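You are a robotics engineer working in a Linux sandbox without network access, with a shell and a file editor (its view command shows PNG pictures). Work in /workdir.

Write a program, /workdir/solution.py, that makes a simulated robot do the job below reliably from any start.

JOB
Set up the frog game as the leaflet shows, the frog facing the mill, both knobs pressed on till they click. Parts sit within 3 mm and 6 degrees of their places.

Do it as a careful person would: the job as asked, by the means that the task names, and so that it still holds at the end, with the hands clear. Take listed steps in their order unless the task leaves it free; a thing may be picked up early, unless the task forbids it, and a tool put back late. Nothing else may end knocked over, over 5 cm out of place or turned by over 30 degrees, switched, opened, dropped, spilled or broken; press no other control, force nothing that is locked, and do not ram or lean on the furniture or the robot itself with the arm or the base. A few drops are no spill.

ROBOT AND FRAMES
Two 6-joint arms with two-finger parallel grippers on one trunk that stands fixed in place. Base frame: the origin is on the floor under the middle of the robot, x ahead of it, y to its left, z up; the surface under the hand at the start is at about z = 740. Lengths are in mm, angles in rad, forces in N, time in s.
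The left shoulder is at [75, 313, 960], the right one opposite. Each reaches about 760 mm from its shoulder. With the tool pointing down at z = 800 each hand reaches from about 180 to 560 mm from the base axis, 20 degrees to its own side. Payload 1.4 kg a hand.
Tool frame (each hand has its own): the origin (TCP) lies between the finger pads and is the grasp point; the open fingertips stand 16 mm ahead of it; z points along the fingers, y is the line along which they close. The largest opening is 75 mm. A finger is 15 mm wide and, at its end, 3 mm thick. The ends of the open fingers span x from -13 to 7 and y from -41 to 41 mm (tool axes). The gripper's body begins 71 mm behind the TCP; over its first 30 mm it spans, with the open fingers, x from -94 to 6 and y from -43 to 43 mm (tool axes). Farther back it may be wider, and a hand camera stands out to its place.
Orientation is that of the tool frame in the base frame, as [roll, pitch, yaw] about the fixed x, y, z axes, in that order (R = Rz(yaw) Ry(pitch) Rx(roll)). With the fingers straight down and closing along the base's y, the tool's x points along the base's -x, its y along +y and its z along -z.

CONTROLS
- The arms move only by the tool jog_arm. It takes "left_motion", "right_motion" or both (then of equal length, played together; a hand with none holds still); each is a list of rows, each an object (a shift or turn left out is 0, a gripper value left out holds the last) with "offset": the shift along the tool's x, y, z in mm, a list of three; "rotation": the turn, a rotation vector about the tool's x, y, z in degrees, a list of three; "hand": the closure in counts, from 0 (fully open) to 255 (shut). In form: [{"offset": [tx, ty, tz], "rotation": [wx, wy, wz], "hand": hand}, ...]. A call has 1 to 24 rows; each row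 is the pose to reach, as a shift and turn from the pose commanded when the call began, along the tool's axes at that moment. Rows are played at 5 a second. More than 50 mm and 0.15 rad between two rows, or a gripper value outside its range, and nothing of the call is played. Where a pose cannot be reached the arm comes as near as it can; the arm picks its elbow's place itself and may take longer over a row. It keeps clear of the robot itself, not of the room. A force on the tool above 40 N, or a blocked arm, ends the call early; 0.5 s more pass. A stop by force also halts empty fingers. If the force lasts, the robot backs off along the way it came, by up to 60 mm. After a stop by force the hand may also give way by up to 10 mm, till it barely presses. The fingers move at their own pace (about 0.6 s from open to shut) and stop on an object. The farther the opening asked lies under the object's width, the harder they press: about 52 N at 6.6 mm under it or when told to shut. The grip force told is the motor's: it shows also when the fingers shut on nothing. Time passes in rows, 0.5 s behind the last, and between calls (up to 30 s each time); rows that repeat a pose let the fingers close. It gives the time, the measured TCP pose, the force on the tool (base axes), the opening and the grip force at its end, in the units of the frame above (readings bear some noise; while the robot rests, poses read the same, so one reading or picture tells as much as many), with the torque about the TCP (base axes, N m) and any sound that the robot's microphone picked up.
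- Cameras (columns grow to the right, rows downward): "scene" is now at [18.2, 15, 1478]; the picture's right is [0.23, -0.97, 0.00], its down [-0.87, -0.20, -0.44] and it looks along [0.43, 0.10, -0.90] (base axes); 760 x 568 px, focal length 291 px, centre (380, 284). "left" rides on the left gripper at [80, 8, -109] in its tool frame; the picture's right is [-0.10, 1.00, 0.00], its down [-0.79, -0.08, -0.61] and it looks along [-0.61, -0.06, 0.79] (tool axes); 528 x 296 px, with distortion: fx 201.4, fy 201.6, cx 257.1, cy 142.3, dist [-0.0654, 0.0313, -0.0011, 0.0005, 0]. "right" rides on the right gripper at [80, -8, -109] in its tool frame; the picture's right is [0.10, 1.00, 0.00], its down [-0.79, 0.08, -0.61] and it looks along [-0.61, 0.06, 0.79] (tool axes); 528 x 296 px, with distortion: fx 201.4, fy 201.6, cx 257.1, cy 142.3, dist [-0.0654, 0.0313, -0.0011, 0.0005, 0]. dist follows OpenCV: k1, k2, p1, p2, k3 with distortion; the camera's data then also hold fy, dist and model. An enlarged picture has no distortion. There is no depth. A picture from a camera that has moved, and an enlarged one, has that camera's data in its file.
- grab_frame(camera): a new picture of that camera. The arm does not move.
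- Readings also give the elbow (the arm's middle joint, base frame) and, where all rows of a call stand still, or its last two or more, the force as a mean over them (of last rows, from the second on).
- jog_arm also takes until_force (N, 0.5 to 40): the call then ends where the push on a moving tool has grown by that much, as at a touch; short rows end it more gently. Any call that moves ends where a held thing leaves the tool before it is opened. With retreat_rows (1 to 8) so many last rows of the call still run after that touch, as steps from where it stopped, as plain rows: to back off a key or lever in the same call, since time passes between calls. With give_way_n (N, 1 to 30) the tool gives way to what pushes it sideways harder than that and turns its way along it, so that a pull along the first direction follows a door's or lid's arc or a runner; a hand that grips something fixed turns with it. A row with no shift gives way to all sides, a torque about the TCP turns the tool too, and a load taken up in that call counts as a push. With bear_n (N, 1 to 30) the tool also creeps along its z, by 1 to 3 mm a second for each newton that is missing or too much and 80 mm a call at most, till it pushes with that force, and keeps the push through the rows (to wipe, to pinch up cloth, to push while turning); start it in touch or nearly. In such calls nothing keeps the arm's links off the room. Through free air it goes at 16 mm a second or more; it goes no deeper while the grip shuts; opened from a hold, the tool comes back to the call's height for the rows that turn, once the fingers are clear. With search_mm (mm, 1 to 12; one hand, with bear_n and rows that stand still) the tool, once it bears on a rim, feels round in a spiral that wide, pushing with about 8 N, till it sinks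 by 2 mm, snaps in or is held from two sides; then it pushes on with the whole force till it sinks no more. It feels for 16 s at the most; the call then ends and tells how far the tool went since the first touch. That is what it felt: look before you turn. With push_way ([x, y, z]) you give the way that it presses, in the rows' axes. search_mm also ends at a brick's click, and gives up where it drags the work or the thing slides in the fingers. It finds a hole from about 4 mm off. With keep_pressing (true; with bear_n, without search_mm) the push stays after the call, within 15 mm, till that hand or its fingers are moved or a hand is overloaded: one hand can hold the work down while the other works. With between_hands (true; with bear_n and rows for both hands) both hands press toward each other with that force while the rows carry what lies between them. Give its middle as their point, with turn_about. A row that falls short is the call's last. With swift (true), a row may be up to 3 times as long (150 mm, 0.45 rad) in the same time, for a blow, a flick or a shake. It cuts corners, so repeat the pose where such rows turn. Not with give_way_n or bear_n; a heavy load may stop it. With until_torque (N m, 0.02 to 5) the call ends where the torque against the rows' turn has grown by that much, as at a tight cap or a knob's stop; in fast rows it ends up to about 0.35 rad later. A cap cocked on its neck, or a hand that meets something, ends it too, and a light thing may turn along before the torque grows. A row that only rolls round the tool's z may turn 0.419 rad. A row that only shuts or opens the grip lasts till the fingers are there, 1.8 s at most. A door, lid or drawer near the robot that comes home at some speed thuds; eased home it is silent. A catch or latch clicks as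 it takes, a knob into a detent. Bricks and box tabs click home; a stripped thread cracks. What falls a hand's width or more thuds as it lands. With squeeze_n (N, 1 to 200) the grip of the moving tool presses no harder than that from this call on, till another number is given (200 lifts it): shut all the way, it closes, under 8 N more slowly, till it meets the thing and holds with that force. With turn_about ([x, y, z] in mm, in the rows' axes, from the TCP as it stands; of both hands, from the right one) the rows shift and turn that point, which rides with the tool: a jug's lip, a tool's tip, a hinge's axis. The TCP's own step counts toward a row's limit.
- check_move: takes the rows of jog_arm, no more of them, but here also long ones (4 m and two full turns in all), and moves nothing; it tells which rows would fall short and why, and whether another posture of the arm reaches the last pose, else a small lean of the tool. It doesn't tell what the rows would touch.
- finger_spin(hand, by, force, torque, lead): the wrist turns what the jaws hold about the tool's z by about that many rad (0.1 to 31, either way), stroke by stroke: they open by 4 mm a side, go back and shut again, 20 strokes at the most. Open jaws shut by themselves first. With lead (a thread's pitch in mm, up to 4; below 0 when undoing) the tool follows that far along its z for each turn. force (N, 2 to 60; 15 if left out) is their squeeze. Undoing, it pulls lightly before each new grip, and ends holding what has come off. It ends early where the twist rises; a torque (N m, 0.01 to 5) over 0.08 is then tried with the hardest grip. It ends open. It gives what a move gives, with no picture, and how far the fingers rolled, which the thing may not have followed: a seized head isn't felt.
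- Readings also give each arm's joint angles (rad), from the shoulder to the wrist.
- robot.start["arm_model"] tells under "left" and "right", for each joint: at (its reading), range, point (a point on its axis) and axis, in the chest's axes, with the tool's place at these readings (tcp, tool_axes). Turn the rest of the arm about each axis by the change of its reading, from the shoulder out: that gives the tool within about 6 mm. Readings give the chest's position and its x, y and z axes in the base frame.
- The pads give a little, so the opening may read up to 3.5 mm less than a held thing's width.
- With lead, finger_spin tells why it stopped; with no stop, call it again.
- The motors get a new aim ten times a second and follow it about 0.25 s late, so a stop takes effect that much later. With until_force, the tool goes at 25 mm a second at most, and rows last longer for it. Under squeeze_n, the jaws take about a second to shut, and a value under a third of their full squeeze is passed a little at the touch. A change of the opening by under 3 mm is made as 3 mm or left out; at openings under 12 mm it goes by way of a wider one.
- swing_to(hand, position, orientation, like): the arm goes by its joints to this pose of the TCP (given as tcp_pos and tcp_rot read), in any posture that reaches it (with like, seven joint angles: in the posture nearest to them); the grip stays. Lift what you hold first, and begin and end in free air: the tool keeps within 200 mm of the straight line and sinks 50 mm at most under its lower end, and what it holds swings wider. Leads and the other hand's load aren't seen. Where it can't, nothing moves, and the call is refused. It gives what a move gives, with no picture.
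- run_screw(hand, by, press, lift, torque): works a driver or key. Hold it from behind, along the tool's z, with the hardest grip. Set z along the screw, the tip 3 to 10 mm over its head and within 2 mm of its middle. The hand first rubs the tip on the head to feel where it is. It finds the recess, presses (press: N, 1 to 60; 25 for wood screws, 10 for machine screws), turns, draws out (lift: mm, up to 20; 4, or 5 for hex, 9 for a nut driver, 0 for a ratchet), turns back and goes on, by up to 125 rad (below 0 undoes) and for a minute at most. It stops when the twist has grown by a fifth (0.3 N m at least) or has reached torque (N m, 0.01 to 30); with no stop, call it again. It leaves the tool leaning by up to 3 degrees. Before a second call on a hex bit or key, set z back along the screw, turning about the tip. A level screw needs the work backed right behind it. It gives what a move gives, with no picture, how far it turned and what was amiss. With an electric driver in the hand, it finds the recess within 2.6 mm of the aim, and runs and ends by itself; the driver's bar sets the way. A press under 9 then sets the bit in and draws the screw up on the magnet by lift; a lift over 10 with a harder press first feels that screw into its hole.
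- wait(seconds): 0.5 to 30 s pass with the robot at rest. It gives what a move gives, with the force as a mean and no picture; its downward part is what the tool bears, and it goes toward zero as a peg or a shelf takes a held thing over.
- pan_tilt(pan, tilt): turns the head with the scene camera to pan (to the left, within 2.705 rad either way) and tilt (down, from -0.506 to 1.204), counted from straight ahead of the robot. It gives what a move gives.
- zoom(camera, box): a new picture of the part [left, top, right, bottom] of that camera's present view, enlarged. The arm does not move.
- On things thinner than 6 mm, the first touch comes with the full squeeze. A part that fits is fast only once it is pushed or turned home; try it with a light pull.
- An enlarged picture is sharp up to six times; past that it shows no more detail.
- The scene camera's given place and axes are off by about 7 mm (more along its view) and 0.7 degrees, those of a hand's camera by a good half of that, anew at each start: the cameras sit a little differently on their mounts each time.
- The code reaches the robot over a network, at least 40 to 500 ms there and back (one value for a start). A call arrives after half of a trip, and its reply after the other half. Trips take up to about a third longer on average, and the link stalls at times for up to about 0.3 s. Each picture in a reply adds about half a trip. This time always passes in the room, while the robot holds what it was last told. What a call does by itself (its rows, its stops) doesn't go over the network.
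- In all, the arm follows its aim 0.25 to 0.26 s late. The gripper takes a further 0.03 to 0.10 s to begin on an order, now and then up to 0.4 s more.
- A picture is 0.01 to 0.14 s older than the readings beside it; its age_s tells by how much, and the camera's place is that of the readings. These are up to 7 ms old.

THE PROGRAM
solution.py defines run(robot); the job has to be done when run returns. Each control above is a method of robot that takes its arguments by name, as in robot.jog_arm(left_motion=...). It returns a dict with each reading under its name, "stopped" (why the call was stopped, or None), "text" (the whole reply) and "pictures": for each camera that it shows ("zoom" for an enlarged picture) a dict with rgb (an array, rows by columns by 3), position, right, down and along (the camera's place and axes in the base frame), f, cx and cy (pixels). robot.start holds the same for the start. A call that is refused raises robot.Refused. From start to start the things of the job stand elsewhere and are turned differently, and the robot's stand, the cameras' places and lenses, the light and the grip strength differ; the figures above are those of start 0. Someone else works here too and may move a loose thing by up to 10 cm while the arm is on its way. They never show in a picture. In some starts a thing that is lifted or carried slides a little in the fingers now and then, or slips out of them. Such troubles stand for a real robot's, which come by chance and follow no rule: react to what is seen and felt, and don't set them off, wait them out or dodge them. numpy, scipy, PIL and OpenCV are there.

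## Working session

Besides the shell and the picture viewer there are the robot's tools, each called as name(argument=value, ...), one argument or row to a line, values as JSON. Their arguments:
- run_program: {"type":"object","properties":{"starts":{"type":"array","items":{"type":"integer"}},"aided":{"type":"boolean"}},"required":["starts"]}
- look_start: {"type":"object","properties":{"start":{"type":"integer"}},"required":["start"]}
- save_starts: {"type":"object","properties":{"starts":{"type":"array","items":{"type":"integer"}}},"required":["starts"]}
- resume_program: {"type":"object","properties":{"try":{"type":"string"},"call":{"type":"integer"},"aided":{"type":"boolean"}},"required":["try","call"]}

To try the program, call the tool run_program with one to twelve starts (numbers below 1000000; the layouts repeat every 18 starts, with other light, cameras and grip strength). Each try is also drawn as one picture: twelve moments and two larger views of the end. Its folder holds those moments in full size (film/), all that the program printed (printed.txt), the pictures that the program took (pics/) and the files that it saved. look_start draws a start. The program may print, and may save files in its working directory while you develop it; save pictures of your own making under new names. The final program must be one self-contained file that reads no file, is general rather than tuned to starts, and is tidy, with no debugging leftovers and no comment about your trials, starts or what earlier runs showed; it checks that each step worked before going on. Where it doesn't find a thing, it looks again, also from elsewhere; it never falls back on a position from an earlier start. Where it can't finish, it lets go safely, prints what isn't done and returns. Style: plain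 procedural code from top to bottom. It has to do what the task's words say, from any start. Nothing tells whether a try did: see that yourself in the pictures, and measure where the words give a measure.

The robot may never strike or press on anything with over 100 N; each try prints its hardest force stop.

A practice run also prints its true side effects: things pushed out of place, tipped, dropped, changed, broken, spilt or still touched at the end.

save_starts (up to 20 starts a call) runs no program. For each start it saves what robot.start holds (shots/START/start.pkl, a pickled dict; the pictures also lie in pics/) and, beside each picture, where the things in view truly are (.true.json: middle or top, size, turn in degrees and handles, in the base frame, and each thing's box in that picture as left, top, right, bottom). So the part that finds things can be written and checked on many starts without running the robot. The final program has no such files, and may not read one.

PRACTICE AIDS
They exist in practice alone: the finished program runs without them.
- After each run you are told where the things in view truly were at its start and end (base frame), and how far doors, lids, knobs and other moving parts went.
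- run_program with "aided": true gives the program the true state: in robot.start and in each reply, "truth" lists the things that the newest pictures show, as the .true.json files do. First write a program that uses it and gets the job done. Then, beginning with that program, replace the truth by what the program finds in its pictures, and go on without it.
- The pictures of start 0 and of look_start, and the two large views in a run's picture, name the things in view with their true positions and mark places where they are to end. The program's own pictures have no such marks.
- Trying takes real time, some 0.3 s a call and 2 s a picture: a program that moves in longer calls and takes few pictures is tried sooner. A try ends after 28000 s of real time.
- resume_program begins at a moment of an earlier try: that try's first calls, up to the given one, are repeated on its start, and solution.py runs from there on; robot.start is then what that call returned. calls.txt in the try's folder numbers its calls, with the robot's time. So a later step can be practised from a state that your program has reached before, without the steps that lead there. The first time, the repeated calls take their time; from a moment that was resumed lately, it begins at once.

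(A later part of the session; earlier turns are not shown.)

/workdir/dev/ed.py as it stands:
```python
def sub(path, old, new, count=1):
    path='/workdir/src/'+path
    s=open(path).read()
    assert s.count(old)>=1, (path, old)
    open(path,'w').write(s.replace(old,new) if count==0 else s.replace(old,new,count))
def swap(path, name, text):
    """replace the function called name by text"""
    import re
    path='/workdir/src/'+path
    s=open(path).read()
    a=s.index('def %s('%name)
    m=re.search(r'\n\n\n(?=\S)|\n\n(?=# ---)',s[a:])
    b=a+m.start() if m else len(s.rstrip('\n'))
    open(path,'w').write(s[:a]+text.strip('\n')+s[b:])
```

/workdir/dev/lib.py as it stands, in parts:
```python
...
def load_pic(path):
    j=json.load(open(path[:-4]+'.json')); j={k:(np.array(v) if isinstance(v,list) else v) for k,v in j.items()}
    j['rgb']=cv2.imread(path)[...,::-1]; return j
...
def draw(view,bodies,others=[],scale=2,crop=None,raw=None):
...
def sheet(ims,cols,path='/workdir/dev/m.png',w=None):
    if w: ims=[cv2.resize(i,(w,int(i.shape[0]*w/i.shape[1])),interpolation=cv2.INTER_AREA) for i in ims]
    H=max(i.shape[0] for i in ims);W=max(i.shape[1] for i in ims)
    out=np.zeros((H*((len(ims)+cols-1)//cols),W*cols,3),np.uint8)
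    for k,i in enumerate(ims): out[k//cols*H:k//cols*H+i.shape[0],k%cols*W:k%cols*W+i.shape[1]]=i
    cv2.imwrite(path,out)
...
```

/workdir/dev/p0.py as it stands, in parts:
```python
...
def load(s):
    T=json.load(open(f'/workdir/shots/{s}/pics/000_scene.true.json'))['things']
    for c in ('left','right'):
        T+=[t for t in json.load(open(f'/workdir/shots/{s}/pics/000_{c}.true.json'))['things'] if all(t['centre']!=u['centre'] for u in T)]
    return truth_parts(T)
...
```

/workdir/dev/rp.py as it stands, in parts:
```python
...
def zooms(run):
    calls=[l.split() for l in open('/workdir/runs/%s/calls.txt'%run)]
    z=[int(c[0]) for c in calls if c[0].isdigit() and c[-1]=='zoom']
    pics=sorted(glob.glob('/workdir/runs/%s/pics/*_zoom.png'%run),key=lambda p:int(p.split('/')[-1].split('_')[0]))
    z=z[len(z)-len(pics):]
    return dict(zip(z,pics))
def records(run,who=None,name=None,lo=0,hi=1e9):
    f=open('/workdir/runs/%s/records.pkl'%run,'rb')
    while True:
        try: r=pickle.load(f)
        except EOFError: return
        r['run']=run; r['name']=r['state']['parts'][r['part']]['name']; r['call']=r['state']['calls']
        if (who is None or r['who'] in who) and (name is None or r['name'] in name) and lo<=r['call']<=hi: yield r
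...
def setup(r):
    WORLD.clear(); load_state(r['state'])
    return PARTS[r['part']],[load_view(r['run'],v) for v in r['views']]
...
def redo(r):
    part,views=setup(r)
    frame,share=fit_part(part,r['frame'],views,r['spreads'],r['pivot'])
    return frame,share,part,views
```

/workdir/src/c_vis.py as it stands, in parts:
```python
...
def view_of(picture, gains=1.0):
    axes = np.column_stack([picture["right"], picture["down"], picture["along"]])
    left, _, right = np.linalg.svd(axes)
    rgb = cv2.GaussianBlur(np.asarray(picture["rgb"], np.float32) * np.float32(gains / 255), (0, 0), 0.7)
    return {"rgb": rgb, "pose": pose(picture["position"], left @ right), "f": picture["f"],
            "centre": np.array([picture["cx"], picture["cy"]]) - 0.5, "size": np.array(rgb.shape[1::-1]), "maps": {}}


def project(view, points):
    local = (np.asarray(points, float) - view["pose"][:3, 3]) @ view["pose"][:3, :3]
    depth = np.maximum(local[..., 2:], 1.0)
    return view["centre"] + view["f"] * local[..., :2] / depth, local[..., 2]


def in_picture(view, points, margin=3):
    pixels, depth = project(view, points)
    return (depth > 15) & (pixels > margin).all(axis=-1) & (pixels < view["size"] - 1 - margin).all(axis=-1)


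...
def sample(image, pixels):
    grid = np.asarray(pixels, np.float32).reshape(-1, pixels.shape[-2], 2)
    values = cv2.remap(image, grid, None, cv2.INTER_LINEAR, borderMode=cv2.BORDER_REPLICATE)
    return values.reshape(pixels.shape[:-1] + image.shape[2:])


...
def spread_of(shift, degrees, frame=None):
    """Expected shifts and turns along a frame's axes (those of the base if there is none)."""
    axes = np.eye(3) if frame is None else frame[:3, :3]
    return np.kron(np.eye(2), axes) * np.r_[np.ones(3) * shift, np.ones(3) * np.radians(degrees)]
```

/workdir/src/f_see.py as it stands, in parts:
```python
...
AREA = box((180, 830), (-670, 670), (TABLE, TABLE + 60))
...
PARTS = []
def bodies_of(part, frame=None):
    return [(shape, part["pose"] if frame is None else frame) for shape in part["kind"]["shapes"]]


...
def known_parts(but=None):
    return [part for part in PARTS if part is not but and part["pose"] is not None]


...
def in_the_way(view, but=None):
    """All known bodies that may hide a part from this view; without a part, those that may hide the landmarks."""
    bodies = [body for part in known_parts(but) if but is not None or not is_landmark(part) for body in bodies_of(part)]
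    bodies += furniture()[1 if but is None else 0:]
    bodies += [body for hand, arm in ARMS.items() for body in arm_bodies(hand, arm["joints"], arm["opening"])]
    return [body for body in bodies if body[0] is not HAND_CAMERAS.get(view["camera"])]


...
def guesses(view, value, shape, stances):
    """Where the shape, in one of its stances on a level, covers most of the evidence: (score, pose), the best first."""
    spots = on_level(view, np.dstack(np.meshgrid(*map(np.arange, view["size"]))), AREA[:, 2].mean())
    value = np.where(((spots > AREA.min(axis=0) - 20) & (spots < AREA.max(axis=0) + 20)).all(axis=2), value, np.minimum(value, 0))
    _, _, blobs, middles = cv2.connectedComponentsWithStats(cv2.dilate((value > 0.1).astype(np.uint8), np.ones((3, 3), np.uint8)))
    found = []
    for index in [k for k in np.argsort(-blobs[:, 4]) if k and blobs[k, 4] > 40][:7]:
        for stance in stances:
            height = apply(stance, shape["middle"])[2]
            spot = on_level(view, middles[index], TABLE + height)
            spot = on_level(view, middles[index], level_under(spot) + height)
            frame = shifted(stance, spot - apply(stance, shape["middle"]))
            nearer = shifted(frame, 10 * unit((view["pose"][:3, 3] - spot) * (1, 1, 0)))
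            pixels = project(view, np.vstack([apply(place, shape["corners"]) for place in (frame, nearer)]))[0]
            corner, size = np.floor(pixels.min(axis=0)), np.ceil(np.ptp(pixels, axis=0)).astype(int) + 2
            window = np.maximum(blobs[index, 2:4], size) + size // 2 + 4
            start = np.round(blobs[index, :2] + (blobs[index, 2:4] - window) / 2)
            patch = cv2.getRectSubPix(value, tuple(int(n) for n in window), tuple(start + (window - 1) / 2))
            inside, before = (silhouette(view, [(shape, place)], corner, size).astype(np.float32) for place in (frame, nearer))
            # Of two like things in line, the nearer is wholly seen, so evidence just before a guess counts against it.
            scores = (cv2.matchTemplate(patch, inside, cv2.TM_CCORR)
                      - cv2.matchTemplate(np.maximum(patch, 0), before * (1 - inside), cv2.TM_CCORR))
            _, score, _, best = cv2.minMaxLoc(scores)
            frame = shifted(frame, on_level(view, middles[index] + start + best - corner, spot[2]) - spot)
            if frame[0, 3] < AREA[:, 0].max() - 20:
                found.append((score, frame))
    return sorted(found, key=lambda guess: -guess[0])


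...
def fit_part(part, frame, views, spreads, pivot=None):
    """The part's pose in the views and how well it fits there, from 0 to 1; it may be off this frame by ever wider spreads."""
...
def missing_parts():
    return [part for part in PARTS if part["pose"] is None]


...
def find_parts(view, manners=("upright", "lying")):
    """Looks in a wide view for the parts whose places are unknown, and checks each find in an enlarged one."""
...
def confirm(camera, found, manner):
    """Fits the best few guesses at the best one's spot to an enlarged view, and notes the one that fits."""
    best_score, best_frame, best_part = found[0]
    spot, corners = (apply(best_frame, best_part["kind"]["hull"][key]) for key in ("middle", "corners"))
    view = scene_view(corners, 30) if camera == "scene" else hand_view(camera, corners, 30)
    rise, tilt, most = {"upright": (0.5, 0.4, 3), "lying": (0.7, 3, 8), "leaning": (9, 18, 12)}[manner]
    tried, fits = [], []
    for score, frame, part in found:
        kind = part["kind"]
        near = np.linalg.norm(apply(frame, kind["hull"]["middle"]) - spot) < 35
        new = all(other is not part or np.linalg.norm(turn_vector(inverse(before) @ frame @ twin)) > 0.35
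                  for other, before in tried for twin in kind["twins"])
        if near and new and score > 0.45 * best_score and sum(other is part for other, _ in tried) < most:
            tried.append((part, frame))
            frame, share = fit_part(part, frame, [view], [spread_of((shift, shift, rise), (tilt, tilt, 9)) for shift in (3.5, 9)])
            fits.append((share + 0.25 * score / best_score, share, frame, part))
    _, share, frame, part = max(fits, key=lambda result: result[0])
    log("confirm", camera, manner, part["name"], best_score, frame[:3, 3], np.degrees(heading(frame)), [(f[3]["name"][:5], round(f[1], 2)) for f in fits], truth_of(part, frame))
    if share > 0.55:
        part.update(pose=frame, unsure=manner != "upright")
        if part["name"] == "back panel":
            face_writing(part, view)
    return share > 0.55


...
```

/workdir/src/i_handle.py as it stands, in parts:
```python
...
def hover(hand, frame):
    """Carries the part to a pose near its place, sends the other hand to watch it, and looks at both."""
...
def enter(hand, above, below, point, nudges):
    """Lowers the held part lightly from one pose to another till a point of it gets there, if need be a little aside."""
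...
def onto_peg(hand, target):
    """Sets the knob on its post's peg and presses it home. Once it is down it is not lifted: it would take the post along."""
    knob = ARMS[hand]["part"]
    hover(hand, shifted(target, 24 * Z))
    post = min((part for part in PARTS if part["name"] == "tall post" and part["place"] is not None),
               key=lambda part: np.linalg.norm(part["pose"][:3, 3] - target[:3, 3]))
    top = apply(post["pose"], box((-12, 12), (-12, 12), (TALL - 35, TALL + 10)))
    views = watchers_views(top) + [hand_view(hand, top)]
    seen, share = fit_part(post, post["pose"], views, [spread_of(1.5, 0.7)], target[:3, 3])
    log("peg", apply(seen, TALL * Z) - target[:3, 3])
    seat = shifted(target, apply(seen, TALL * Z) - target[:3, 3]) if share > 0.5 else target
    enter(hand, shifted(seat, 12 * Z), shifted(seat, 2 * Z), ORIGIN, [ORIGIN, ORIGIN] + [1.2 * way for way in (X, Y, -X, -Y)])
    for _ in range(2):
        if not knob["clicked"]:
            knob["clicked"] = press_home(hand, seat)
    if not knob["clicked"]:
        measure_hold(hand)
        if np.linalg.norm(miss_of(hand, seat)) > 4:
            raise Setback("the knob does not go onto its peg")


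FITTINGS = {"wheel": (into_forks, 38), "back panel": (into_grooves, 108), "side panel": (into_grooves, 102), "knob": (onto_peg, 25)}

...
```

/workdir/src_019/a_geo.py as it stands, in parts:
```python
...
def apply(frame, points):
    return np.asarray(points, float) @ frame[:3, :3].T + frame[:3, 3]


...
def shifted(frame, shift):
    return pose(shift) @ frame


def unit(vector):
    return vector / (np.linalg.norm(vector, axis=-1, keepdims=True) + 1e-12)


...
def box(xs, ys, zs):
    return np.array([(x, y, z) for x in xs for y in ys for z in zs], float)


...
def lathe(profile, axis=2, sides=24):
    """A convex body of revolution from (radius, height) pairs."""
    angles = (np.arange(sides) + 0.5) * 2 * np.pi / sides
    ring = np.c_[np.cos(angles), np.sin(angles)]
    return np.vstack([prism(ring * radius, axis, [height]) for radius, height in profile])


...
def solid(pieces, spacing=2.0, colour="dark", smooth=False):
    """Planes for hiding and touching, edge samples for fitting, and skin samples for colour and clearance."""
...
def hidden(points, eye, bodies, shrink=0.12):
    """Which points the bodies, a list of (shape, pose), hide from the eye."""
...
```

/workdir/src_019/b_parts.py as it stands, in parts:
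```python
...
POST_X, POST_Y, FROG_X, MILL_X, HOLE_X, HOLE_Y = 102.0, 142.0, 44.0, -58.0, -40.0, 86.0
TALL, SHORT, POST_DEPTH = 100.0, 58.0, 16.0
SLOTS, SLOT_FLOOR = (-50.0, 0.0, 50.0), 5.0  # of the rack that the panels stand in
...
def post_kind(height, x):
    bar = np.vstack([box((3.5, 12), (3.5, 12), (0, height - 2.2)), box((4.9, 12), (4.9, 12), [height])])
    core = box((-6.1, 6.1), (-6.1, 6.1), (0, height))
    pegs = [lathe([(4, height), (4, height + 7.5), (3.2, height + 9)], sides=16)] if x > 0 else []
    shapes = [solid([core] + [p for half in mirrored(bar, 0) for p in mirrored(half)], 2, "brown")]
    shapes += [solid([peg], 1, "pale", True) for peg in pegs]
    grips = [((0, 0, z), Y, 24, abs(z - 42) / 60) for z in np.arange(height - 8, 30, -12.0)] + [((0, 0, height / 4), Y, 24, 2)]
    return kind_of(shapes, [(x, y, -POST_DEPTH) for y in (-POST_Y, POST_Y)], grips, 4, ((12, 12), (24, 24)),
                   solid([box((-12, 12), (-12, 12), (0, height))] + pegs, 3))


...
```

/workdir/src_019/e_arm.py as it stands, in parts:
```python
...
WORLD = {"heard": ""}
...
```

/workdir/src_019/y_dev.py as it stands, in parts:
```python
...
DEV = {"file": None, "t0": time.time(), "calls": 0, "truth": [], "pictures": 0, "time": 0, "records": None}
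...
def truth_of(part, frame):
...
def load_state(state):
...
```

```bash
cd /workdir; cat > dev/f3.py <<'E'
# offline re-run of the first find_parts with recorded zooms
exec(open('/workdir/dev/rp.py').read())
for run in sys.argv[1:]:
    rs=list(records(run,['confirm'],None,0,40))
    st=sorted(glob.glob('/workdir/runs/%s/state_*.pkl'%run),key=lambda p:int(p.split('_')[-1][:-4]))[0]
    WORLD.clear(); load_state(pickle.load(open(st,'rb')))
    old=[(p['name'],p['pose']) for p in PARTS if p['pose'] is not None]
    first=rs[0]['call']; WORLD.pop('rack',None)
    def zv(c):
        v=dict(view_of(load_pic(zooms(run)[c]),WORLD['gains']['scene']),camera='scene'); v['pose']=WORLD['scene error']@v['pose']; return v
    wide=zv(first-1); zs=[zv(c) for c in sorted({r['call'] for r in rs if r['views'][0]['camera']=='scene'})]
    def scene_view(points,margin=20):
        ok=[v for v in zs if in_picture(v,points).all()]
        return min(ok,key=lambda v:np.linalg.norm(project(v,points.mean(0))[0]-v['centre'])) if ok else wide
    for p in PARTS: p['pose']=None
    out=[]
    def log(*a):
        if a[0]=='confirm' and 'post' in a[3]: out.append('%s %s %s %s'%(a[2][0],a[3][0],a[5][:2].round(),' '.join('%s%.2f'%(n[0],s) for n,s in a[7])))
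    t=time.time(); find_parts(wide)
    print(run,'%.0fs'%(time.time()-t),'missing',[p['name'] for p in missing_parts()],'changed',[(p['name'],p['pose'][:2,3].round()) for p in known_parts() if not any(n==p['name'] and np.linalg.norm((f-p['pose'])[:3,3])<3 for n,f in old)])
    if len(sys.argv)<4 or len(out)>4: print('   '+'\n   '.join(out))
E
python dev/f3.py 019_start22 019_start20; (python dev/f3.py $(cd runs; ls -d 018*) > /tmp/o1.txt &  python dev/f3.py $(cd runs; ls -d 019*) > /tmp/o2.txt; wait); cat /tmp/o1.txt /tmp/o2.txt
```

```text
019_start22 9s missing [] changed [('tall post', array([559., 443.])), ('short post', array([512., 405.]))]
   u s [512. 405.] t0.53 t0.60 t0.41 s0.94 s0.91 s0.94
   u t [770. 351.] t0.51 t0.82 t0.51 s0.46 s0.73 s0.46
   u t [559. 443.] t0.87 t0.87 t0.74
   u s [372. 346.] s0.95 s0.95 s0.95
019_start20 11s missing [] changed [('tall post', array([418., 328.]))]
   u t [621. 448.] t0.83 t0.56 s0.74 s0.50
   u s [349. 356.] s0.96 s0.57 s0.96 t0.30 t0.53
   u s [ 329. -254.] s0.31 s0.29 s0.31 t0.24 t0.23
   u s [660. 365.] s0.90 s0.86 s0.89
   u t [409. 319.] t0.43 t0.43 t0.33
   u t [614. 691.] t0.44 t0.47
   u t [532. 187.] t0.23 t0.16 t0.20
   l t [ 319. -242.] t0.25 t0.25
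   l t [418. 328.] t0.46 t0.56 t0.50
018_start0 9s missing [] changed []
018_start1 8s missing [] changed []
018_start10 8s missing [] changed []
018_start11 10s missing [] changed [('tall post', array([646., 339.])), ('short post', array([437., 346.]))]
018_start13 8s missing [] changed [('tall post', array([629., 364.]))]
018_start14 9s missing [] changed [('tall post', array([682., 412.])), ('short post', array([555., 389.]))]
018_start2 10s missing [] changed []
   u t [610. 450.] t0.85 t0.57 s0.77 s0.50
   u s [337. 360.] s0.96 s0.96 s0.55 t0.38
   u s [ 313. -250.] s0.37 s0.32 s0.32 t0.28 t0.25 t0.25
   u s [423. 345.] s0.94 s0.94 s0.60
   u t [611. 345.] t0.88 t0.88 t0.87
018_start4 8s missing [] changed []
018_start6 12s missing [] changed [('tall post', array([480., 376.])), ('short post', array([497., 389.]))]
   u t [489. 382.] t0.40 t0.46
   u t [540. 459.] t0.50 t0.81 t0.81 s0.73
   u s [472. 432.] s0.93 s0.94 s0.54 t0.48 t0.36 t0.33
   u s [ 313. -202.] s0.19 s0.14 s0.17
   u s [ 681. -257.] s0.10 s0.05 s0.07
   l s [497. 389.] t0.66 t0.40 t0.40 s0.45 s0.74 s0.45 s0.74 s0.71
   l t [480. 376.] t0.49 t0.67 t0.54
018_start7 9s missing [] changed []
018_start8 9s missing [] changed []
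   u t [656. 373.] t0.83 t0.76 t0.72 s0.69 s0.62 s0.66
   u t [723. 303.] t0.80 t0.62 t0.79 s0.64 s0.71 s0.67
   u s [319. 378.] s0.95 s0.95 s0.64
   u s [ 400. -221.] s0.28 s0.24 s0.26
   u s [446. 347.] s0.95 s0.49 s0.95
018_start9 9s missing [] changed []
019_start15 10s missing [] changed []
   u t [618. 428.] t0.81 t0.80 s0.73 s0.73 s0.70
   u t [689. 275.] t0.81 t0.63 t0.81 s0.68 s0.67 s0.43
   u s [420. 356.] s0.93 s0.92 s0.93
   u s [ 804. -135.] s0.25 s0.24 s0.17
   u s [ 810. -182.] s0.22 s0.23
   u s [496. 374.] s0.90 s0.66 s0.89
019_start17 8s missing [] changed []
019_start20 13s missing [] changed [('tall post', array([418., 328.]))]
   u t [621. 448.] t0.83 t0.56 s0.74 s0.50
   u s [349. 356.] s0.96 s0.57 s0.96 t0.30 t0.53
   u s [ 329. -254.] s0.31 s0.29 s0.31 t0.24 t0.23
   u s [660. 365.] s0.90 s0.86 s0.89
   u t [409. 319.] t0.43 t0.43 t0.33
   u t [614. 691.] t0.44 t0.47
   u t [532. 187.] t0.23 t0.16 t0.20
   l t [ 319. -242.] t0.25 t0.25
   l t [418. 328.] t0.46 t0.56 t0.50
019_start21 10s missing [] changed [('tall post', array([564., 337.])), ('short post', array([495., 344.]))]
   u t [766. 245.] t0.79 t0.43 t0.79 s0.71 s0.39 s0.71
   u s [306. 256.] s0.92 s0.50 s0.92 t0.24 t0.28 t0.52
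   u t [564. 337.] t0.87 t0.38 t0.87
   u s [ 314. -157.] s0.25 s0.22 s0.21
   u s [495. 344.] s0.94 s0.94 s0.50
019_start22 9s missing [] changed [('tall post', array([559., 443.])), ('short post', array([512., 405.]))]
019_start23 9s missing [] changed [('tall post', array([672., 360.]))]
019_start24 12s missing [] changed [('tall post', array([477., 358.])), ('short post', array([606., 698.]))]
   u t [497. 370.] t0.50 t0.50
   u t [540. 444.] t0.55 t0.80 t0.81
   u s [472. 417.] s0.93 s0.93 s0.93 t0.54 t0.38
   u s [ 314. -215.] s0.22 s0.22 s0.27 t0.14 t0.12
   u s [517. 198.] s0.18 s0.29 s0.32 t0.25 t0.21 t0.20
   u s [606. 698.] s0.56 s0.56 s0.63
   l t [477. 358.] t0.49 t0.74
019_start26 10s missing [] changed [('short post', array([613., 688.]))]
   u t [ 741. -173.] t0.24 s0.27 t0.28 t0.23 s0.26
   u t [721. 288.] t0.61 t0.79 t0.61 s0.70 s0.66 s0.71
   u t [657. 360.] t0.78 t0.78 t0.79 s0.64 s0.66 s0.62
   u s [319. 368.] s0.94 s0.95 s0.62
   u s [ 396. -229.] s0.25 s0.26 s0.19
   u s [ 756. -123.] s0.41 s0.21
   u s [613. 688.] s0.60 s0.56 s0.73
019_start28 9s missing [] changed []
019_start29 11s missing [] changed []
   u s [461. 446.] s0.88 s0.87 s0.53 t0.43
   u t [717. 268.] t0.70 t0.77 t0.69 s0.59 s0.63
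   u s [449. 342.] s0.92 s0.92 s0.61
   u t [ 393. -155.] t0.19 t0.19 t0.20
   u t [658. 335.] t0.89 t0.52 t0.88
019_start30 8s missing [] changed [('tall post', array([627., 440.]))]
019_start34 9s missing [] changed []
```

```bash
cd /workdir; for r in 019_start24 019_start20 019_start26 019_start21; do echo $r; grep "confirm" runs/$r/log.txt | awk '$1<60' | grep post | cut -c1-150; done; ls shots | head -30; python - <<'E'
import json,glob
for s in (6,2,8,3):
    f=glob.glob('/workdir/shots/%d/pics/*scene*.true.json'%s)
    if f:
        t=json.load(open(f[0])); t=t if isinstance(t,list) else t.get('things',t)
        print(s,[(x['name'],[round(v) for v in x['centre'][:2]]) for x in t if 'post' in x['name'] and 'knob' not in x['name']])
E
```

```text
019_start24
19 confirm scene upright tall post 288.05 [540.3 444.  740.1] -118.62 ((tall  0.81)) [-9.9  3.9  0.6]
20 confirm scene upright tall post 265.28 [488.8 365.5 740.1] -155.12 ((tall  0.41) (tall  0.48)) [ 5.8 14.3  0.6]
21 confirm scene upright short post 168.43 [471.5 416.9 740. ] -174.24 ((short 0.94) (short 0.94) (short 0.56)) [-10.6   3.9  -0. ]
22 confirm scene upright short post 98.16 [ 315.3 -216.8  740. ] -150.00 ((short 0.24) (short 0.16) (short 0.20)) [-226.7 -607.8    0. ]
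23 confirm scene upright short post 15.19 [517.6 199.2 740. ] -180.00 ((short 0.07) (short 0.07) (short 0.09)) [ -24.4 -191.8    0. ]
24 confirm scene upright short post 10.46 [ 679.9 -272.4  740. ] -105.00 ((short 0.09) (short 0.07)) [ 137.9 -663.4    0. ]
25 confirm scene lying tall post 265.28 [479.6 360.4 740.1] -148.48 ((tall  0.42) (tall  0.65)) [-6.6  6.7  0.4]
26 confirm scene lying short post 98.26 [ 328.2 -200.9  751.4] 135.09 ((short 0.21) (short 0.22) (short 0.14) (short 0.40) (short 0.21) (short 0.24) (
27 confirm scene lying short post 45.54 [532.2 394.7 740.1] -109.29 ((short 0.84) (short 0.95) (short 0.85) (short 0.95) (short 0.95) (short 0.63) (sh
019_start20
20 confirm scene upright tall post 217.52 [621.1 448.1 740. ] -172.28 ((tall  0.84) (tall  0.53) (tall  0.84) (short 0.74)) [-1.1 -1.1  0.5]
21 confirm scene upright short post 114.85 [348.9 356.3 740. ] -154.66 ((short 0.95) (short 0.54) (short 0.95)) [-1.1 -4.7  0. ]
22 confirm scene upright short post 79.34 [659.7 364.5 740.1] -150.66 ((short 0.93) (short 0.77) (short 0.88)) [223.7  19.5   0.1]
23 confirm scene upright tall post 31.48 [410.6 318.4 740. ] 153.52 ((tall  0.27) (tall  0.32)) [-214.7  -26.5    0.5]
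24 confirm scene upright tall post 16.22 [ 318.8 -241.8  740. ] -135.00 ((tall  0.20)) [-306.2 -586.8    0.5]
25 confirm scene lying tall post 34.49 [434.1 361.2 753.1] -61.16 ((tall  0.39) (tall  0.30) (tall  0.35) (tall  0.38)) [-155.6  -25.3  -42. ]
26 confirm scene lying tall post 16.22 [ 318.8 -241.8  740. ] -135.00 ((tall  0.24)) [-306.2 -586.8    0.5]
59 confirm scene upright tall post 32.19 [410.5 318.5 740. ] 152.94 ((tall  0.26) (tall  0.31)) [-214.7  -26.5    0.5]
019_start26
30 confirm scene upright short post 143.95 [ 763.5 -181.7  740. ] -150.00 ((short 0.27) (short 0.21) (short 0.26)) [ 312.5 -525.7    0. ]
31 confirm scene upright tall post 117.91 [657.5 360.4 740. ] -146.18 ((tall  0.76) (short 0.70) (tall  0.76) (tall  0.74)) [-4.4 -8.5  0.5]
32 confirm scene upright tall post 117.64 [721.4 288.5 740.1] -151.88 ((tall  0.62) (tall  0.82) (short 0.66) (tall  0.63)) [-5.5 -9.3  0.6]
33 confirm scene upright short post 107.87 [ 756.7 -123.3  740. ] 177.43 ((short 0.41) (short 0.26) (short 0.31)) [ 305.8 -466.8   -0. ]
34 confirm scene upright short post 96.15 [319.4 368.2 740. ] -143.22 ((short 0.94) (short 0.60) (short 0.94)) [-5.6 -8.8  0. ]
35 confirm scene upright short post 58.56 [445.9 335.8 740.1] -74.30 ((short 0.95) (short 0.96)) [-5.1 -8.2  0.1]
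019_start21
20 confirm scene upright tall post 171.64 [766.  244.6 740. ] -177.03 ((tall  0.79) (short 0.67) (tall  0.44) (tall  0.79)) [ -0.  -15.4   0.5]
21 confirm scene upright short post 142.24 [597.1 358.  740.2] -160.07 ((short 0.90) (short 0.66) (short 0.90)) [103.1   1.    0.2]
22 confirm scene upright short post 114.44 [306.4 256.3 740. ] -114.21 ((short 0.92) (short 0.35) (short 0.92)) [  0.3 -11.8   0. ]
23 confirm scene upright tall post 59.72 [464.6 321.1 740. ] -113.71 ((tall  0.41) (tall  0.53) (tall  0.39)) [-100.2  -30.7    0.5]
24 confirm scene lying tall post 59.72 [462.3 318.8 740.1] -113.82 ((tall  0.41) (tall  0.53) (tall  0.38)) [-101.2  -31.6    0.5]
57 confirm scene upright tall post 58.39 [464.8 321.1 740. ] -113.67 ((tall  0.43) (tall  0.53) (tall  0.41)) [-100.1  -30.7    0.5]
58 confirm scene lying tall post 58.39 [480.6 334.2 740.7] -112.68 ((tall  0.50) (tall  0.56) (tall  0.35)) [-91.8 -23.7   0.4]
0
1
10
11
12
13
14
15
16
17
2
3
4
5
6
7
8
9
6 [('tall post', [550, 440]), ('short post', [542, 391]), ('tall post', [483, 351]), ('short post', [482, 413])]
2 [('short post', [436, 345]), ('tall post', [625, 345]), ('short post', [350, 361])]
8 [('tall post', [727, 298]), ('short post', [451, 344]), ('tall post', [662, 369]), ('short post', [325, 377])]
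3 [('tall post', [766, 260]), ('short post', [494, 357]), ('tall post', [565, 352]), ('short post', [306, 268])]
```

```bash
cd /workdir; cat > dev/c4.py <<'E'
exec(open('/workdir/dev/rp.py').read())
ims=[];ims2=[]
for run in ('019_start30','019_start15','019_start17','019_start21','019_start29','018_start4'):
  for r in list(records(run,['look_closer'],['tall post']))[:1]:
    part,views=setup(r)
    for v in views[:1]:
            z=100
            c=apply(r['best'][0],(0,0,z)); u,d=project(v,c); s=int(24*v['f']/d)
            im=cv2.getRectSubPix((np.clip(v['rgb'],0,1)**0.8*255).astype(np.uint8)[...,::-1].copy(),(2*s,2*s),tuple(map(float,u)))
            im=cv2.resize(im,(220,220),interpolation=cv2.INTER_CUBIC); ims.append(im)
            im=draw(v,bodies_of(part,r['best'][0]),[],4); im=cv2.getRectSubPix(im,(8*s,8*s),tuple(map(float,(u+.5)*4-.5))); ims2.append(cv2.resize(im,(220,220),interpolation=cv2.INTER_AREA))
sheet(ims+ims2,len(ims))
E
python dev/c4.py
```

```text
(no output)
```

View /workdir/dev/m.png

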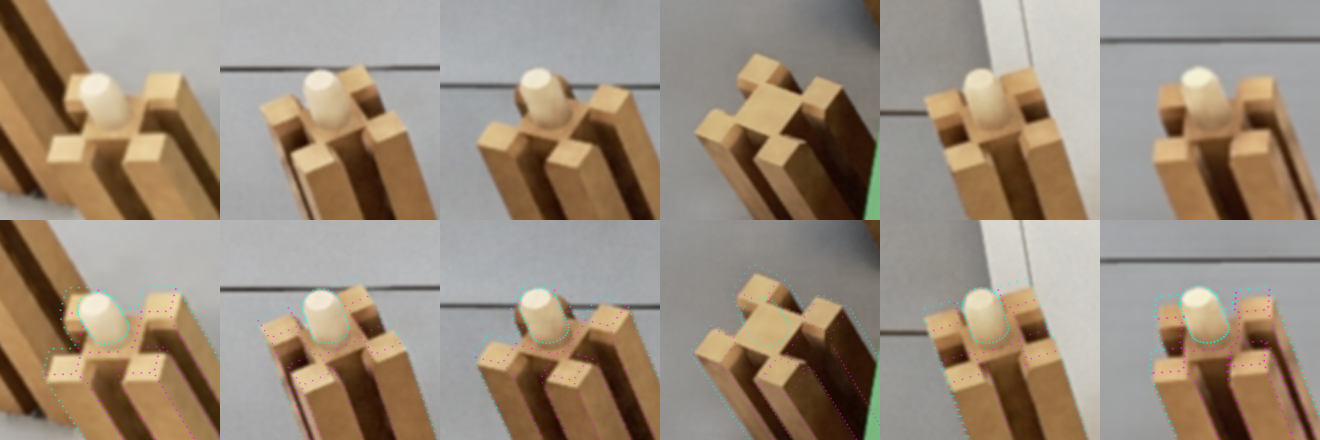

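```bash
cd /workdir; python - <<'E'
import json,glob
t=json.load(open(glob.glob('/workdir/shots/3/pics/*scene*.true.json')[0])); t=t if isinstance(t,list) else t.get('things',t)
print({x['name']:x['size'] for x in t})
E
cat > dev/c5.py <<'E'
exec(open('/workdir/dev/rp.py').read())
rs=[r for run in ('019_start30','019_start15','019_start17','019_start29','018_start4','018_start0') for r in list(records(run,['look_closer','come_to'],['tall post']))[:3]]
def kind(h,top,rad):
    k=post_kind(h,POST_X); pegs=[lathe([(rad, h), (rad, top-1.5), (rad-0.8, top)], sides=16)]
    k['shapes'][1]=solid(pegs,1,'pale',True); return k
ks={(h,top,rad):kind(h,top,rad) for h,top,rad in ((100,109,4),(99,109,4),(98,109,4),(97,109,4),(96,109,4),(98,108,4),(97,108,4),(96,108,4),(98,110,4))}
res={k:[] for k in ks}
for r in rs:
    part,views=setup(r)
    for key,k in ks.items():
        part['kind']=k
        res[key].append(fit_part(part,r['best'][0],views[-1:],[spread_of((2,2,.2),(.3,.3,3))])[1])
for k in res: print(k,np.mean(res[k]).round(3),np.round(res[k],2)[:12])
E
python dev/c5.py
```

```text
{'tall post': [24.0, 24.0, 109.0], 'short post': [24.0, 24.0, 58.0], 'back panel': [270.0, 6.0, 94.0], 'side panel': [190.0, 6.0, 78.0], 'cast frog': [46.0, 62.0, 67.0], 'mill frame': [64.0, 44.0, 46.0], 'paddle wheel': [66.0, 27.0, 27.0], 'bridge': [64.0, 18.0, 54.0], 'post knob': [27.0, 27.0, 29.0]}
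(100, 109, 4) 0.829 [0.8  0.8  0.84 0.82 0.82 0.85 0.79 0.88 0.86 0.75 0.89 0.89]
(99, 109, 4) 0.87 [0.9  0.87 0.85 0.88 0.84 0.87 0.86 0.86 0.91 0.83 0.88 0.92]
(98, 109, 4) 0.886 [0.91 0.89 0.89 0.91 0.88 0.88 0.89 0.89 0.91 0.84 0.9  0.91]
(97, 109, 4) 0.846 [0.88 0.82 0.88 0.9  0.81 0.89 0.83 0.83 0.85 0.82 0.84 0.89]
(96, 109, 4) 0.812 [0.81 0.81 0.82 0.8  0.78 0.86 0.78 0.73 0.84 0.73 0.77 0.9 ]
(98, 108, 4) 0.871 [0.9  0.87 0.87 0.88 0.85 0.88 0.87 0.86 0.9  0.82 0.88 0.91]
(97, 108, 4) 0.886 [0.91 0.87 0.89 0.91 0.88 0.87 0.89 0.89 0.91 0.85 0.91 0.91]
(96, 108, 4) 0.846 [0.88 0.83 0.86 0.89 0.81 0.9  0.82 0.83 0.84 0.81 0.83 0.89]
(98, 110, 4) 0.845 [0.88 0.8  0.86 0.89 0.81 0.89 0.84 0.83 0.84 0.82 0.85 0.89]
```

```bash
cd /workdir; cat > /tmp/e1.py <<'E'
exec(open('/workdir/dev/ed.py').read())
sub('b_parts.py','TALL, SHORT, POST_DEPTH = 100.0','TALL, SHORT, POST_DEPTH = 98.0')
sub('b_parts.py','(4, height + 7.5), (3.2, height + 9)','(4, height + 9.5), (3.2, height + 11)')
sub('b_parts.py','np.arange(height - 8, 30, -12.0)','np.arange(height - 8, 29, -12.0)')
sub('i_handle.py','hover(hand, shifted(target, 24 * Z))','hover(hand, shifted(target, 26 * Z))')
sub('i_handle.py','enter(hand, shifted(seat, 12 * Z), shifted(seat, 2 * Z)','enter(hand, shifted(seat, 14 * Z), shifted(seat, 4 * Z)')
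sub('i_handle.py','"knob": (onto_peg, 25)','"knob": (onto_peg, 27)')
sub('i_handle.py','(TALL - 35, TALL + 10)','(TALL - 35, TALL + 12)')
E
python /tmp/e1.py
cat > dev/c6.py <<'E'
exec(open('/workdir/dev/rp.py').read())
import collections
R=collections.defaultdict(list)
for run in sys.argv[1:]:
  for r in records(run,['look_closer','come_to'],['tall post','short post']):
    if isinstance(r['truth'],str) or np.linalg.norm(r['truth'])>9: continue
    frame,share,part,views=redo(r)
    h=TALL if 'tall' in r['name'] else SHORT
    for v in views:
        pts=apply(frame,np.vstack([[(0,0,h+1)],box((-8.5,8.5),(-8.5,8.5),[h])]))
        if not in_picture(v,pts).all() or hidden(pts,v['pose'][:3,3],in_the_way(v,part)).any(): continue
        el=unit(v['pose'][:3,3]-pts[0])@frame[:3,2]
        c=sample(v['rgb'],project(v,pts)[0]); s=(c[:,0]-c[:,2])/(c[:,0]+0.04)
        if el>0.1: R[r['name'],v['camera']=='scene'].append((round(s[0]/np.median(s[1:]),2),round(el,2)))
for k in R: a=np.array(R[k]); print(k,len(a),np.percentile(a[:,0],[0,5,25,50,75,95,100]).round(2), [x for x in R[k] if (x[0]>0.85)==('tall' in k[0])])
E
(python dev/c6.py 019_start15 019_start17 019_start28 019_start29 019_start30 018_start0 > /tmp/o1.txt & python dev/c6.py 018_start1 018_start2 018_start4 018_start7 018_start8 018_start9 > /tmp/o2.txt; wait); cat /tmp/o1.txt /tmp/o2.txt
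```

```text
('tall post', True) 27 [0.78 0.81 0.86 0.91 0.94 1.06 1.07] [(np.float32(0.87), np.float64(0.67)), (np.float32(0.91), np.float64(0.8)), (np.float32(1.05), np.float64(0.66)), (np.float32(1.07), np.float64(0.8)), (np.float32(1.06), np.float64(0.65)), (np.float32(0.94), np.float64(0.83)), (np.float32(0.96), np.float64(0.84)), (np.float32(0.94), np.float64(0.65)), (np.float32(0.92), np.float64(0.8)), (np.float32(0.91), np.float64(0.67)), (np.float32(0.86), np.float64(0.64)), (np.float32(0.93), np.float64(0.81)), (np.float32(0.95), np.float64(0.66)), (np.float32(0.96), np.float64(0.8)), (np.float32(0.86), np.float64(0.67)), (np.float32(0.9), np.float64(0.81)), (np.float32(0.86), np.float64(0.71)), (np.float32(0.97), np.float64(0.66)), (np.float32(0.9), np.float64(0.8)), (np.float32(0.92), np.float64(0.79))]
('tall post', False) 34 [0.46 0.65 0.99 1.13 1.34 1.97 2.15] [(np.float32(1.61), np.float64(0.27)), (np.float32(1.35), np.float64(0.18)), (np.float32(1.12), np.float64(0.4)), (np.float32(2.15), np.float64(0.17)), (np.float32(1.34), np.float64(0.16)), (np.float32(1.28), np.float64(0.37)), (np.float32(1.89), np.float64(0.19)), (np.float32(1.25), np.float64(0.2)), (np.float32(0.92), np.float64(0.19)), (np.float32(0.92), np.float64(0.43)), (np.float32(1.42), np.float64(0.25)), (np.float32(0.99), np.float64(0.18)), (np.float32(1.13), np.float64(0.15)), (np.float32(0.91), np.float64(0.41)), (np.float32(1.2), np.float64(0.19)), (np.float32(1.13), np.float64(0.18)), (np.float32(0.98), np.float64(0.36)), (np.float32(1.61), np.float64(0.19)), (np.float32(1.0), np.float64(0.42)), (np.float32(0.97), np.float64(0.61)), (np.float32(1.13), np.float64(0.47)), (np.float32(1.21), np.float64(0.22)), (np.float32(1.02), np.float64(0.26)), (np.float32(1.32), np.float64(0.19)), (np.float32(1.12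), np.float64(0.38)), (np.float32(1.89), np.float64(0.15)), (np.float32(2.11), np.float64(0.2)), (np.float32(1.11), np.float64(0.28)), (np.float32(1.29), np.float64(0.14)), (np.float32(1.22), np.float64(0.31)), (np.float32(1.13), np.float64(0.17))]
('short post', True) 22 [0.98 0.99 1.   1.01 1.03 1.04 1.2 ] []
('short post', False) 32 [0.77 0.86 0.99 1.02 1.04 1.06 1.09] [(np.float32(0.77), np.float64(0.23)), (np.float32(0.82), np.float64(0.23))]
('tall post', True) 25 [0.84 0.85 0.9  0.94 0.97 1.04 1.05] [(np.float32(1.05), np.float64(0.65)), (np.float32(0.94), np.float64(0.8)), (np.float32(0.97), np.float64(0.67)), (np.float32(0.95), np.float64(0.81)), (np.float32(1.03), np.float64(0.68)), (np.float32(0.94), np.float64(0.78)), (np.float32(0.93), np.float64(0.65)), (np.float32(1.04), np.float64(0.79)), (np.float32(0.95), np.float64(0.62)), (np.float32(0.94), np.float64(0.8)), (np.float32(0.89), np.float64(0.68)), (np.float32(0.9), np.float64(0.8)), (np.float32(0.97), np.float64(0.71)), (np.float32(0.88), np.float64(0.79)), (np.float32(0.95), np.float64(0.68)), (np.float32(0.97), np.float64(0.8)), (np.float32(0.87), np.float64(0.64)), (np.float32(0.86), np.float64(0.68)), (np.float32(0.91), np.float64(0.79)), (np.float32(0.91), np.float64(0.65)), (np.float32(0.94), np.float64(0.69)), (np.float32(0.93), np.float64(0.66)), (np.float32(0.99), np.float64(0.8))]
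('tall post', False) 30 [0.88 0.93 1.09 1.24 1.34 1.92 2.1 ] [(np.float32(1.24), np.float64(0.12)), (np.float32(1.07), np.float64(0.38)), (np.float32(0.95), np.float64(0.42)), (np.float32(2.1), np.float64(0.18)), (np.float32(1.23), np.float64(0.19)), (np.float32(1.3), np.float64(0.21)), (np.float32(1.15), np.float64(0.16)), (np.float32(1.11), np.float64(0.44)), (np.float32(1.94), np.float64(0.2)), (np.float32(1.12), np.float64(0.17)), (np.float32(0.92), np.float64(0.41)), (np.float32(1.14), np.float64(0.41)), (np.float32(1.29), np.float64(0.2)), (np.float32(1.3), np.float64(0.28)), (np.float32(1.28), np.float64(0.2)), (np.float32(1.04), np.float64(0.48)), (np.float32(1.9), np.float64(0.26)), (np.float32(1.27), np.float64(0.2)), (np.float32(1.08), np.float64(0.3)), (np.float32(1.53), np.float64(0.14)), (np.float32(1.68), np.float64(0.12)), (np.float32(1.01), np.float64(0.42)), (np.float32(0.88), np.float64(0.47)), (np.float32(1.27), np.float64(0.31)), (np.float32(1.36), np.float64(0.18)), (np.float32(1.48), np.float64(0.15)), (np.float32(1.0), np.float64(0.42)), (np.float32(1.15), np.float64(0.38)), (np.float32(1.9), np.float64(0.14)), (np.float32(1.21), np.float64(0.2))]
('short post', True) 24 [0.98 0.98 0.99 1.   1.02 1.03 1.05] []
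('short post', False) 36 [0.89 0.93 0.98 1.   1.03 1.06 1.07] []
```

```bash
cd /workdir; cat > /tmp/e1.py <<'E'
exec(open('/workdir/dev/ed.py').read())
sub('f_see.py','''            if frame[0, 3] < AREA[:, 0].max() - 20:''','''            if (np.abs(apply(frame, shape["middle"])) < AREA.max(axis=0) - (20, 10, -100)).all():''')
sub('f_see.py','''        near = np.linalg.norm(apply(frame, kind["hull"]["middle"]) - spot) < 35
''','''        near = np.linalg.norm(np.cross(apply(frame, kind["hull"]["middle"]) - spot, unit(view["pose"][:3, 3] - spot))) < 35
''')
sub('f_see.py','''            fits.append((share + 0.25 * score / best_score, share, frame, part))''','''            # A short post also fits a tall one whose foot is hidden, but not the other way round.
            fits.append((share + 0.25 * score / best_score + 0.06 * (part["name"] == "tall post"), share, frame, part))''')
sub('f_see.py','''unsure=manner != "upright")''','''unsure=manner != "upright" or share < 0.75 and "post" in part["name"])''')
E
python /tmp/e1.py; sed -i 's/if len(sys.argv)<4 or len(out)>4:/if len(sys.argv)<4:/' dev/f3.py
cat >> dev/f3.py <<'E'
    s=int(run.split('start')[1])%18
    t=json.load(open(glob.glob('/workdir/shots/%d/pics/*scene*.true.json'%s)[0])); t=t if isinstance(t,list) else t.get('things',t)
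    DEV['truth']=t
    bad=[(p['name'],p['pose'][:2,3].round(),truth_of(p,p['pose']).round()) for p in known_parts() if not isinstance(truth_of(p,p['pose']),str) and np.linalg.norm(truth_of(p,p['pose']))>15]
    if bad or missing_parts(): print('   BAD',bad); print('   '+'\n   '.join(out))
E
sed -i 's/,.changed.,\[.*$/)/' dev/f3.py
(python dev/f3.py $(cd runs; ls -d 018*) > /tmp/o1.txt &  python dev/f3.py $(cd runs; ls -d 019*) > /tmp/o2.txt; wait); cat /tmp/o1.txt /tmp/o2.txt | grep -v "missing \[\]$"
```

```text
   BAD [('frog', array([ 665., -252.]), array([ 5., 16., -0.])), ('mill', array([ 564., -221.]), array([ 4., 15., -0.])), ('bridge', array([ 608., -354.]), array([ 5., 15., -0.])), ('bridge', array([ 501., -327.]), array([ 5., 14.,  0.])), ('tall post', array([572., 448.]), array([-2., 16.,  1.])), ('back panel', array([540., 326.]), array([-1., 16., -0.])), ('side panel', array([541., 226.]), array([ 1., 16., -0.])), ('side panel', array([540., 276.]), array([-0., 16., -0.]))]
   u t [572. 448.] t0.89 t0.53 s0.72 s0.72 s0.48
   u t [510. 365.] t0.93 t0.51 s0.51 s0.92 s0.88
   u s [376. 419.] s0.95 s0.95 s0.43
   u s [395. 283.] s0.88 s0.77 s0.88
   BAD [('frog', array([ 706., -248.]), array([14., -6., -0.])), ('bridge', array([ 634., -390.]), array([14., -7., -0.])), ('tall post', array([743., 368.]), array([15., -5.,  1.])), ('short post', array([386., 344.]), array([14., -4.,  0.])), ('back panel', array([555., 306.]), array([15., -4., -0.])), ('side panel', array([555., 205.]), array([15., -5., -0.])), ('side panel', array([555., 256.]), array([15., -5., -0.]))]
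   u t [643. 405.] t0.90 t0.91 t0.91 s0.72 s0.71 s0.72
   u t [743. 368.] t0.91 t0.90 t0.91 s0.66 s0.69 s0.66
   u s [487. 442.] s0.95 s0.60 s0.94
   u s [386. 344.] s0.96 s0.63 s0.96
   BAD [('tall post', array([610., 450.]), array([ -5., 105.,   1.]))]
   u t [610. 450.] t0.94 t0.56 s0.77 s0.50
   u s [337. 360.] s0.96 s0.96 s0.55 t0.36 t0.49
   u s [ 313. -250.] s0.37 s0.32 s0.32 t0.23 t0.26 t0.25
   u s [423. 345.] s0.94 s0.94 s0.60 t0.56 t0.44
   u t [613. 346.] t0.92 t0.91 t0.92
   BAD [('frog', array([ 696., -256.]), array([-11.,  12.,  -0.])), ('mill', array([ 489., -264.]), array([-12.,  11.,  -0.])), ('wheel', array([ 324., -207.]), array([-12.,  10.,   0.])), ('bridge', array([ 684., -390.]), array([-11.,  11.,  -0.])), ('bridge', array([ 493., -381.]), array([-11.,  11.,  -0.])), ('tall post', array([474., 370.]), array([-14.,  12.,   0.])), ('tall post', array([540., 459.]), array([-15.,  12.,   1.])), ('short post', array([532., 410.]), array([-15.,  12.,   0.])), ('short post', array([472., 432.]), array([-16.,  12.,  -0.])), ('back panel', array([531., 330.]), array([-14.,  13.,  -0.])), ('side panel', array([532., 229.]), array([-13.,  12.,  -0.])), ('side panel', array([532., 279.]), array([-14.,  12.,  -0.])), ('knob', array([ 566., -306.]), array([-12.,  12.,   1.])), ('knob', array([ 305., -351.]), array([-12.,  11.,   0.]))]
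   u t [540. 459.] t0.89 t0.50 s0.73
   u t [474. 370.] t0.40 t0.37 t0.76 s0.45 s0.78 s0.68
   u s [472. 432.] s0.93 s0.94 s0.54
   u s [532. 410.] s0.92 s0.92 s0.92
   BAD [('wheel', array([ 338., -187.]), array([-14.,  -7.,   0.])), ('tall post', array([597., 372.]), array([-17.,  -5.,   1.])), ('tall post', array([624., 437.]), array([-18.,  -5.,   1.])), ('short post', array([450., 369.]), array([-17.,  -6.,   0.])), ('short post', array([308., 318.]), array([-17.,  -7.,  -0.])), ('back panel', array([529., 312.]), array([-17.,  -5.,  -0.])), ('side panel', array([530., 212.]), array([-15.,  -5.,  -0.])), ('side panel', array([529., 262.]), array([-16.,  -5.,  -0.]))]
   u t [624. 437.] t0.90 t0.90 s0.71 s0.59
   u t [597. 372.] t0.89 t0.89 t0.57 s0.82 s0.53 s0.71
   u s [308. 318.] s0.93 s0.93 s0.52
   u s [450. 369.] s0.92 s0.92 s0.47
   BAD [('tall post', array([620., 447.]), array([ -8., 105.,   1.]))]
   u t [620. 447.] t0.92 t0.55 s0.74 s0.50
   u s [349. 356.] s0.96 s0.57 s0.96 t0.28 t0.48
   u s [ 329. -254.] s0.31 s0.29 s0.31 t0.21 t0.21 t0.23
   u t [625. 344.] s0.90 t0.93 s0.86 s0.89 t0.90 t0.93
   u s [435. 342.] s0.94 s0.93 s0.93
   BAD [('frog', array([ 631., -278.]), array([ 4., 20., -0.])), ('mill', array([ 492., -247.]), array([ 3., 19., -0.])), ('wheel', array([ 363., -268.]), array([ 3., 18.,  0.])), ('bridge', array([ 705., -391.]), array([ 5., 19., -0.])), ('bridge', array([ 516., -335.]), array([ 4., 18.,  0.])), ('tall post', array([561., 444.]), array([-2., 20.,  0.])), ('tall post', array([770., 351.]), array([-2., 21.,  1.])), ('short post', array([372., 346.]), array([-2., 18., -0.])), ('short post', array([512., 405.]), array([-2., 20., -0.])), ('back panel', array([537., 316.]), array([-1., 20., -0.])), ('side panel', array([538., 216.]),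 array([ 0., 20., -0.])), ('side panel', array([537., 266.]), array([-0., 20., -0.])), ('knob', array([ 523., -408.]), array([ 4., 19.,  0.])), ('knob', array([ 322., -387.]), array([ 4., 17.,  1.]))]
   u s [512. 405.] t0.51 t0.62 t0.41 s0.94 s0.91 s0.94
   u t [770. 351.] t0.51 t0.93 t0.89 s0.46 s0.73 s0.46
   u t [561. 444.] t0.77 s0.74 t0.88 t0.83 s0.83 s0.74
   u s [372. 346.] s0.95 s0.95 s0.95
   BAD [('frog', array([ 672., -248.]), array([-3., 15., -0.])), ('mill', array([ 554., -239.]), array([-5., 15.,  0.])), ('wheel', array([ 445., -269.]), array([-5., 16.,  0.])), ('bridge', array([ 589., -347.]), array([-5., 15., -0.])), ('bridge', array([ 495., -426.]), array([-6., 15., -0.])), ('tall post', array([679., 416.]), array([ 1., 15.,  1.])), ('short post', array([327., 346.]), array([-1., 18.,  0.])), ('short post', array([495., 379.]), array([ 0., 17.,  0.])), ('back panel', array([538., 313.]), array([ 0., 17., -0.])), ('side panel', array([537., 213.]), array([-0., 16., -0.])), ('side panel', array([538., 263.]), array([ 0., 16., -0.])), ('knob', array([ 452., -346.]), array([-5., 16.,  0.])), ('knob', array([ 323., -374.]), array([-6., 17.,  1.]))]
   u t [679. 416.] t0.94 t0.64 s0.79 s0.79 s0.65
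   u t [675. 362.] t0.93 t0.93 t0.82 s0.77 s0.80 s0.57
   u s [495. 379.] s0.95 s0.95 s0.56
   u s [327. 346.] s0.96 s0.53 s0.95
   BAD [('frog', array([ 695., -271.]), array([-4., 17., -0.])), ('mill', array([ 487., -279.]), array([-5., 17., -0.])), ('wheel', array([ 322., -222.]), array([-5., 16.,  0.])), ('bridge', array([ 682., -405.]), array([-4., 17., -0.])), ('bridge', array([ 492., -396.]), array([-5., 16., -0.])), ('tall post', array([474., 355.]), array([-7., 18.,  0.])), ('tall post', array([540., 444.]), array([-7., 18.,  1.])), ('short post', array([471., 417.]), array([-8., 18., -0.])), ('short post', array([532., 394.]), array([-8., 17.,  0.])), ('back panel', array([531., 314.]), array([-7., 18., -0.])), ('side panel', array([532., 214.]), array([-6., 18., -0.])), ('side panel', array([531., 264.]), array([-6., 18., -0.])), ('knob', array([ 565., -321.]), array([-5., 17.,  0.])), ('knob', array([ 303., -366.]), array([-5., 17.,  0.]))]
   u s [532. 394.] t0.50 t0.49 s0.70
   u t [540. 444.] t0.91 t0.55 t0.90 s0.74
   u s [471. 417.] s0.93 s0.93 s0.57 t0.55 t0.54 t0.36
   u t [ 300. -207.] t0.10 t0.09 t0.12
   u t [474. 355.] t0.90 t0.88 t0.90
   BAD [('frog', array([ 695., -235.]), array([ 6., 20., -0.])), ('mill', array([ 525., -229.]), array([ 5., 19., -0.])), ('wheel', array([ 388., -234.]), array([ 5., 18.,  0.])), ('bridge', array([ 624., -378.]), array([ 6., 19., -0.])), ('bridge', array([ 520., -355.]), array([ 5., 19.,  0.])), ('tall post', array([728., 381.]), array([ 1., 22.,  0.])), ('tall post', array([626., 417.]), array([-0., 20.,  1.])), ('short post', array([470., 452.]), array([-1., 19., -0.])), ('short post', array([370., 353.]), array([ 1., 19., -0.])), ('back panel', array([539., 317.]), array([ 1., 20., -0.])), ('side panel', array([540.,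 216.]), array([ 2., 20., -0.])), ('side panel', array([539., 267.]), array([ 2., 20., -0.])), ('knob', array([ 427., -311.]), array([ 5., 19.,  1.])), ('knob', array([ 360., -404.]), array([ 5., 18.,  1.]))]
   u t [626. 417.] t0.90 t0.94 t0.90 s0.72 s0.71 s0.72
   u t [728. 381.] t0.92 t0.92 t0.86 s0.64 s0.72 s0.90
   u s [370. 353.] s0.96 s0.60 s0.96
   u s [470. 452.] s0.93 s0.65 s0.93
   BAD [('frog', array([ 638., -238.]), array([ 6., 15., -0.])), ('bridge', array([ 767., -283.]), array([ 6., 15.,  0.])), ('bridge', array([ 548., -351.]), array([ 6., 14., -0.])), ('tall post', array([637., 442.]), array([ 4., 15.,  1.])), ('tall post', array([539., 411.]), array([ 4., 15.,  1.])), ('short post', array([504., 472.]), array([ 3., 15.,  0.])), ('short post', array([362., 379.]), array([ 4., 15.,  0.])), ('back panel', array([542., 320.]), array([ 4., 15., -0.])), ('side panel', array([543., 220.]), array([ 5., 15., -0.])), ('side panel', array([542., 270.]), array([ 4., 15., -0.])), ('knob', array([ 550., -431.]), array([ 6., 15.,  1.])), ('knob', array([ 367., -360.]), array([ 5., 14.,  1.]))]
   u t [539. 411.] t0.88 t0.89 t0.54 s0.72 s0.50 s0.71
   u t [637. 442.] t0.88 t0.88 s0.73 s0.72
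   u s [362. 379.] s0.93 s0.93 s0.64
   u s [504. 472.] s0.90 s0.90 s0.51
```

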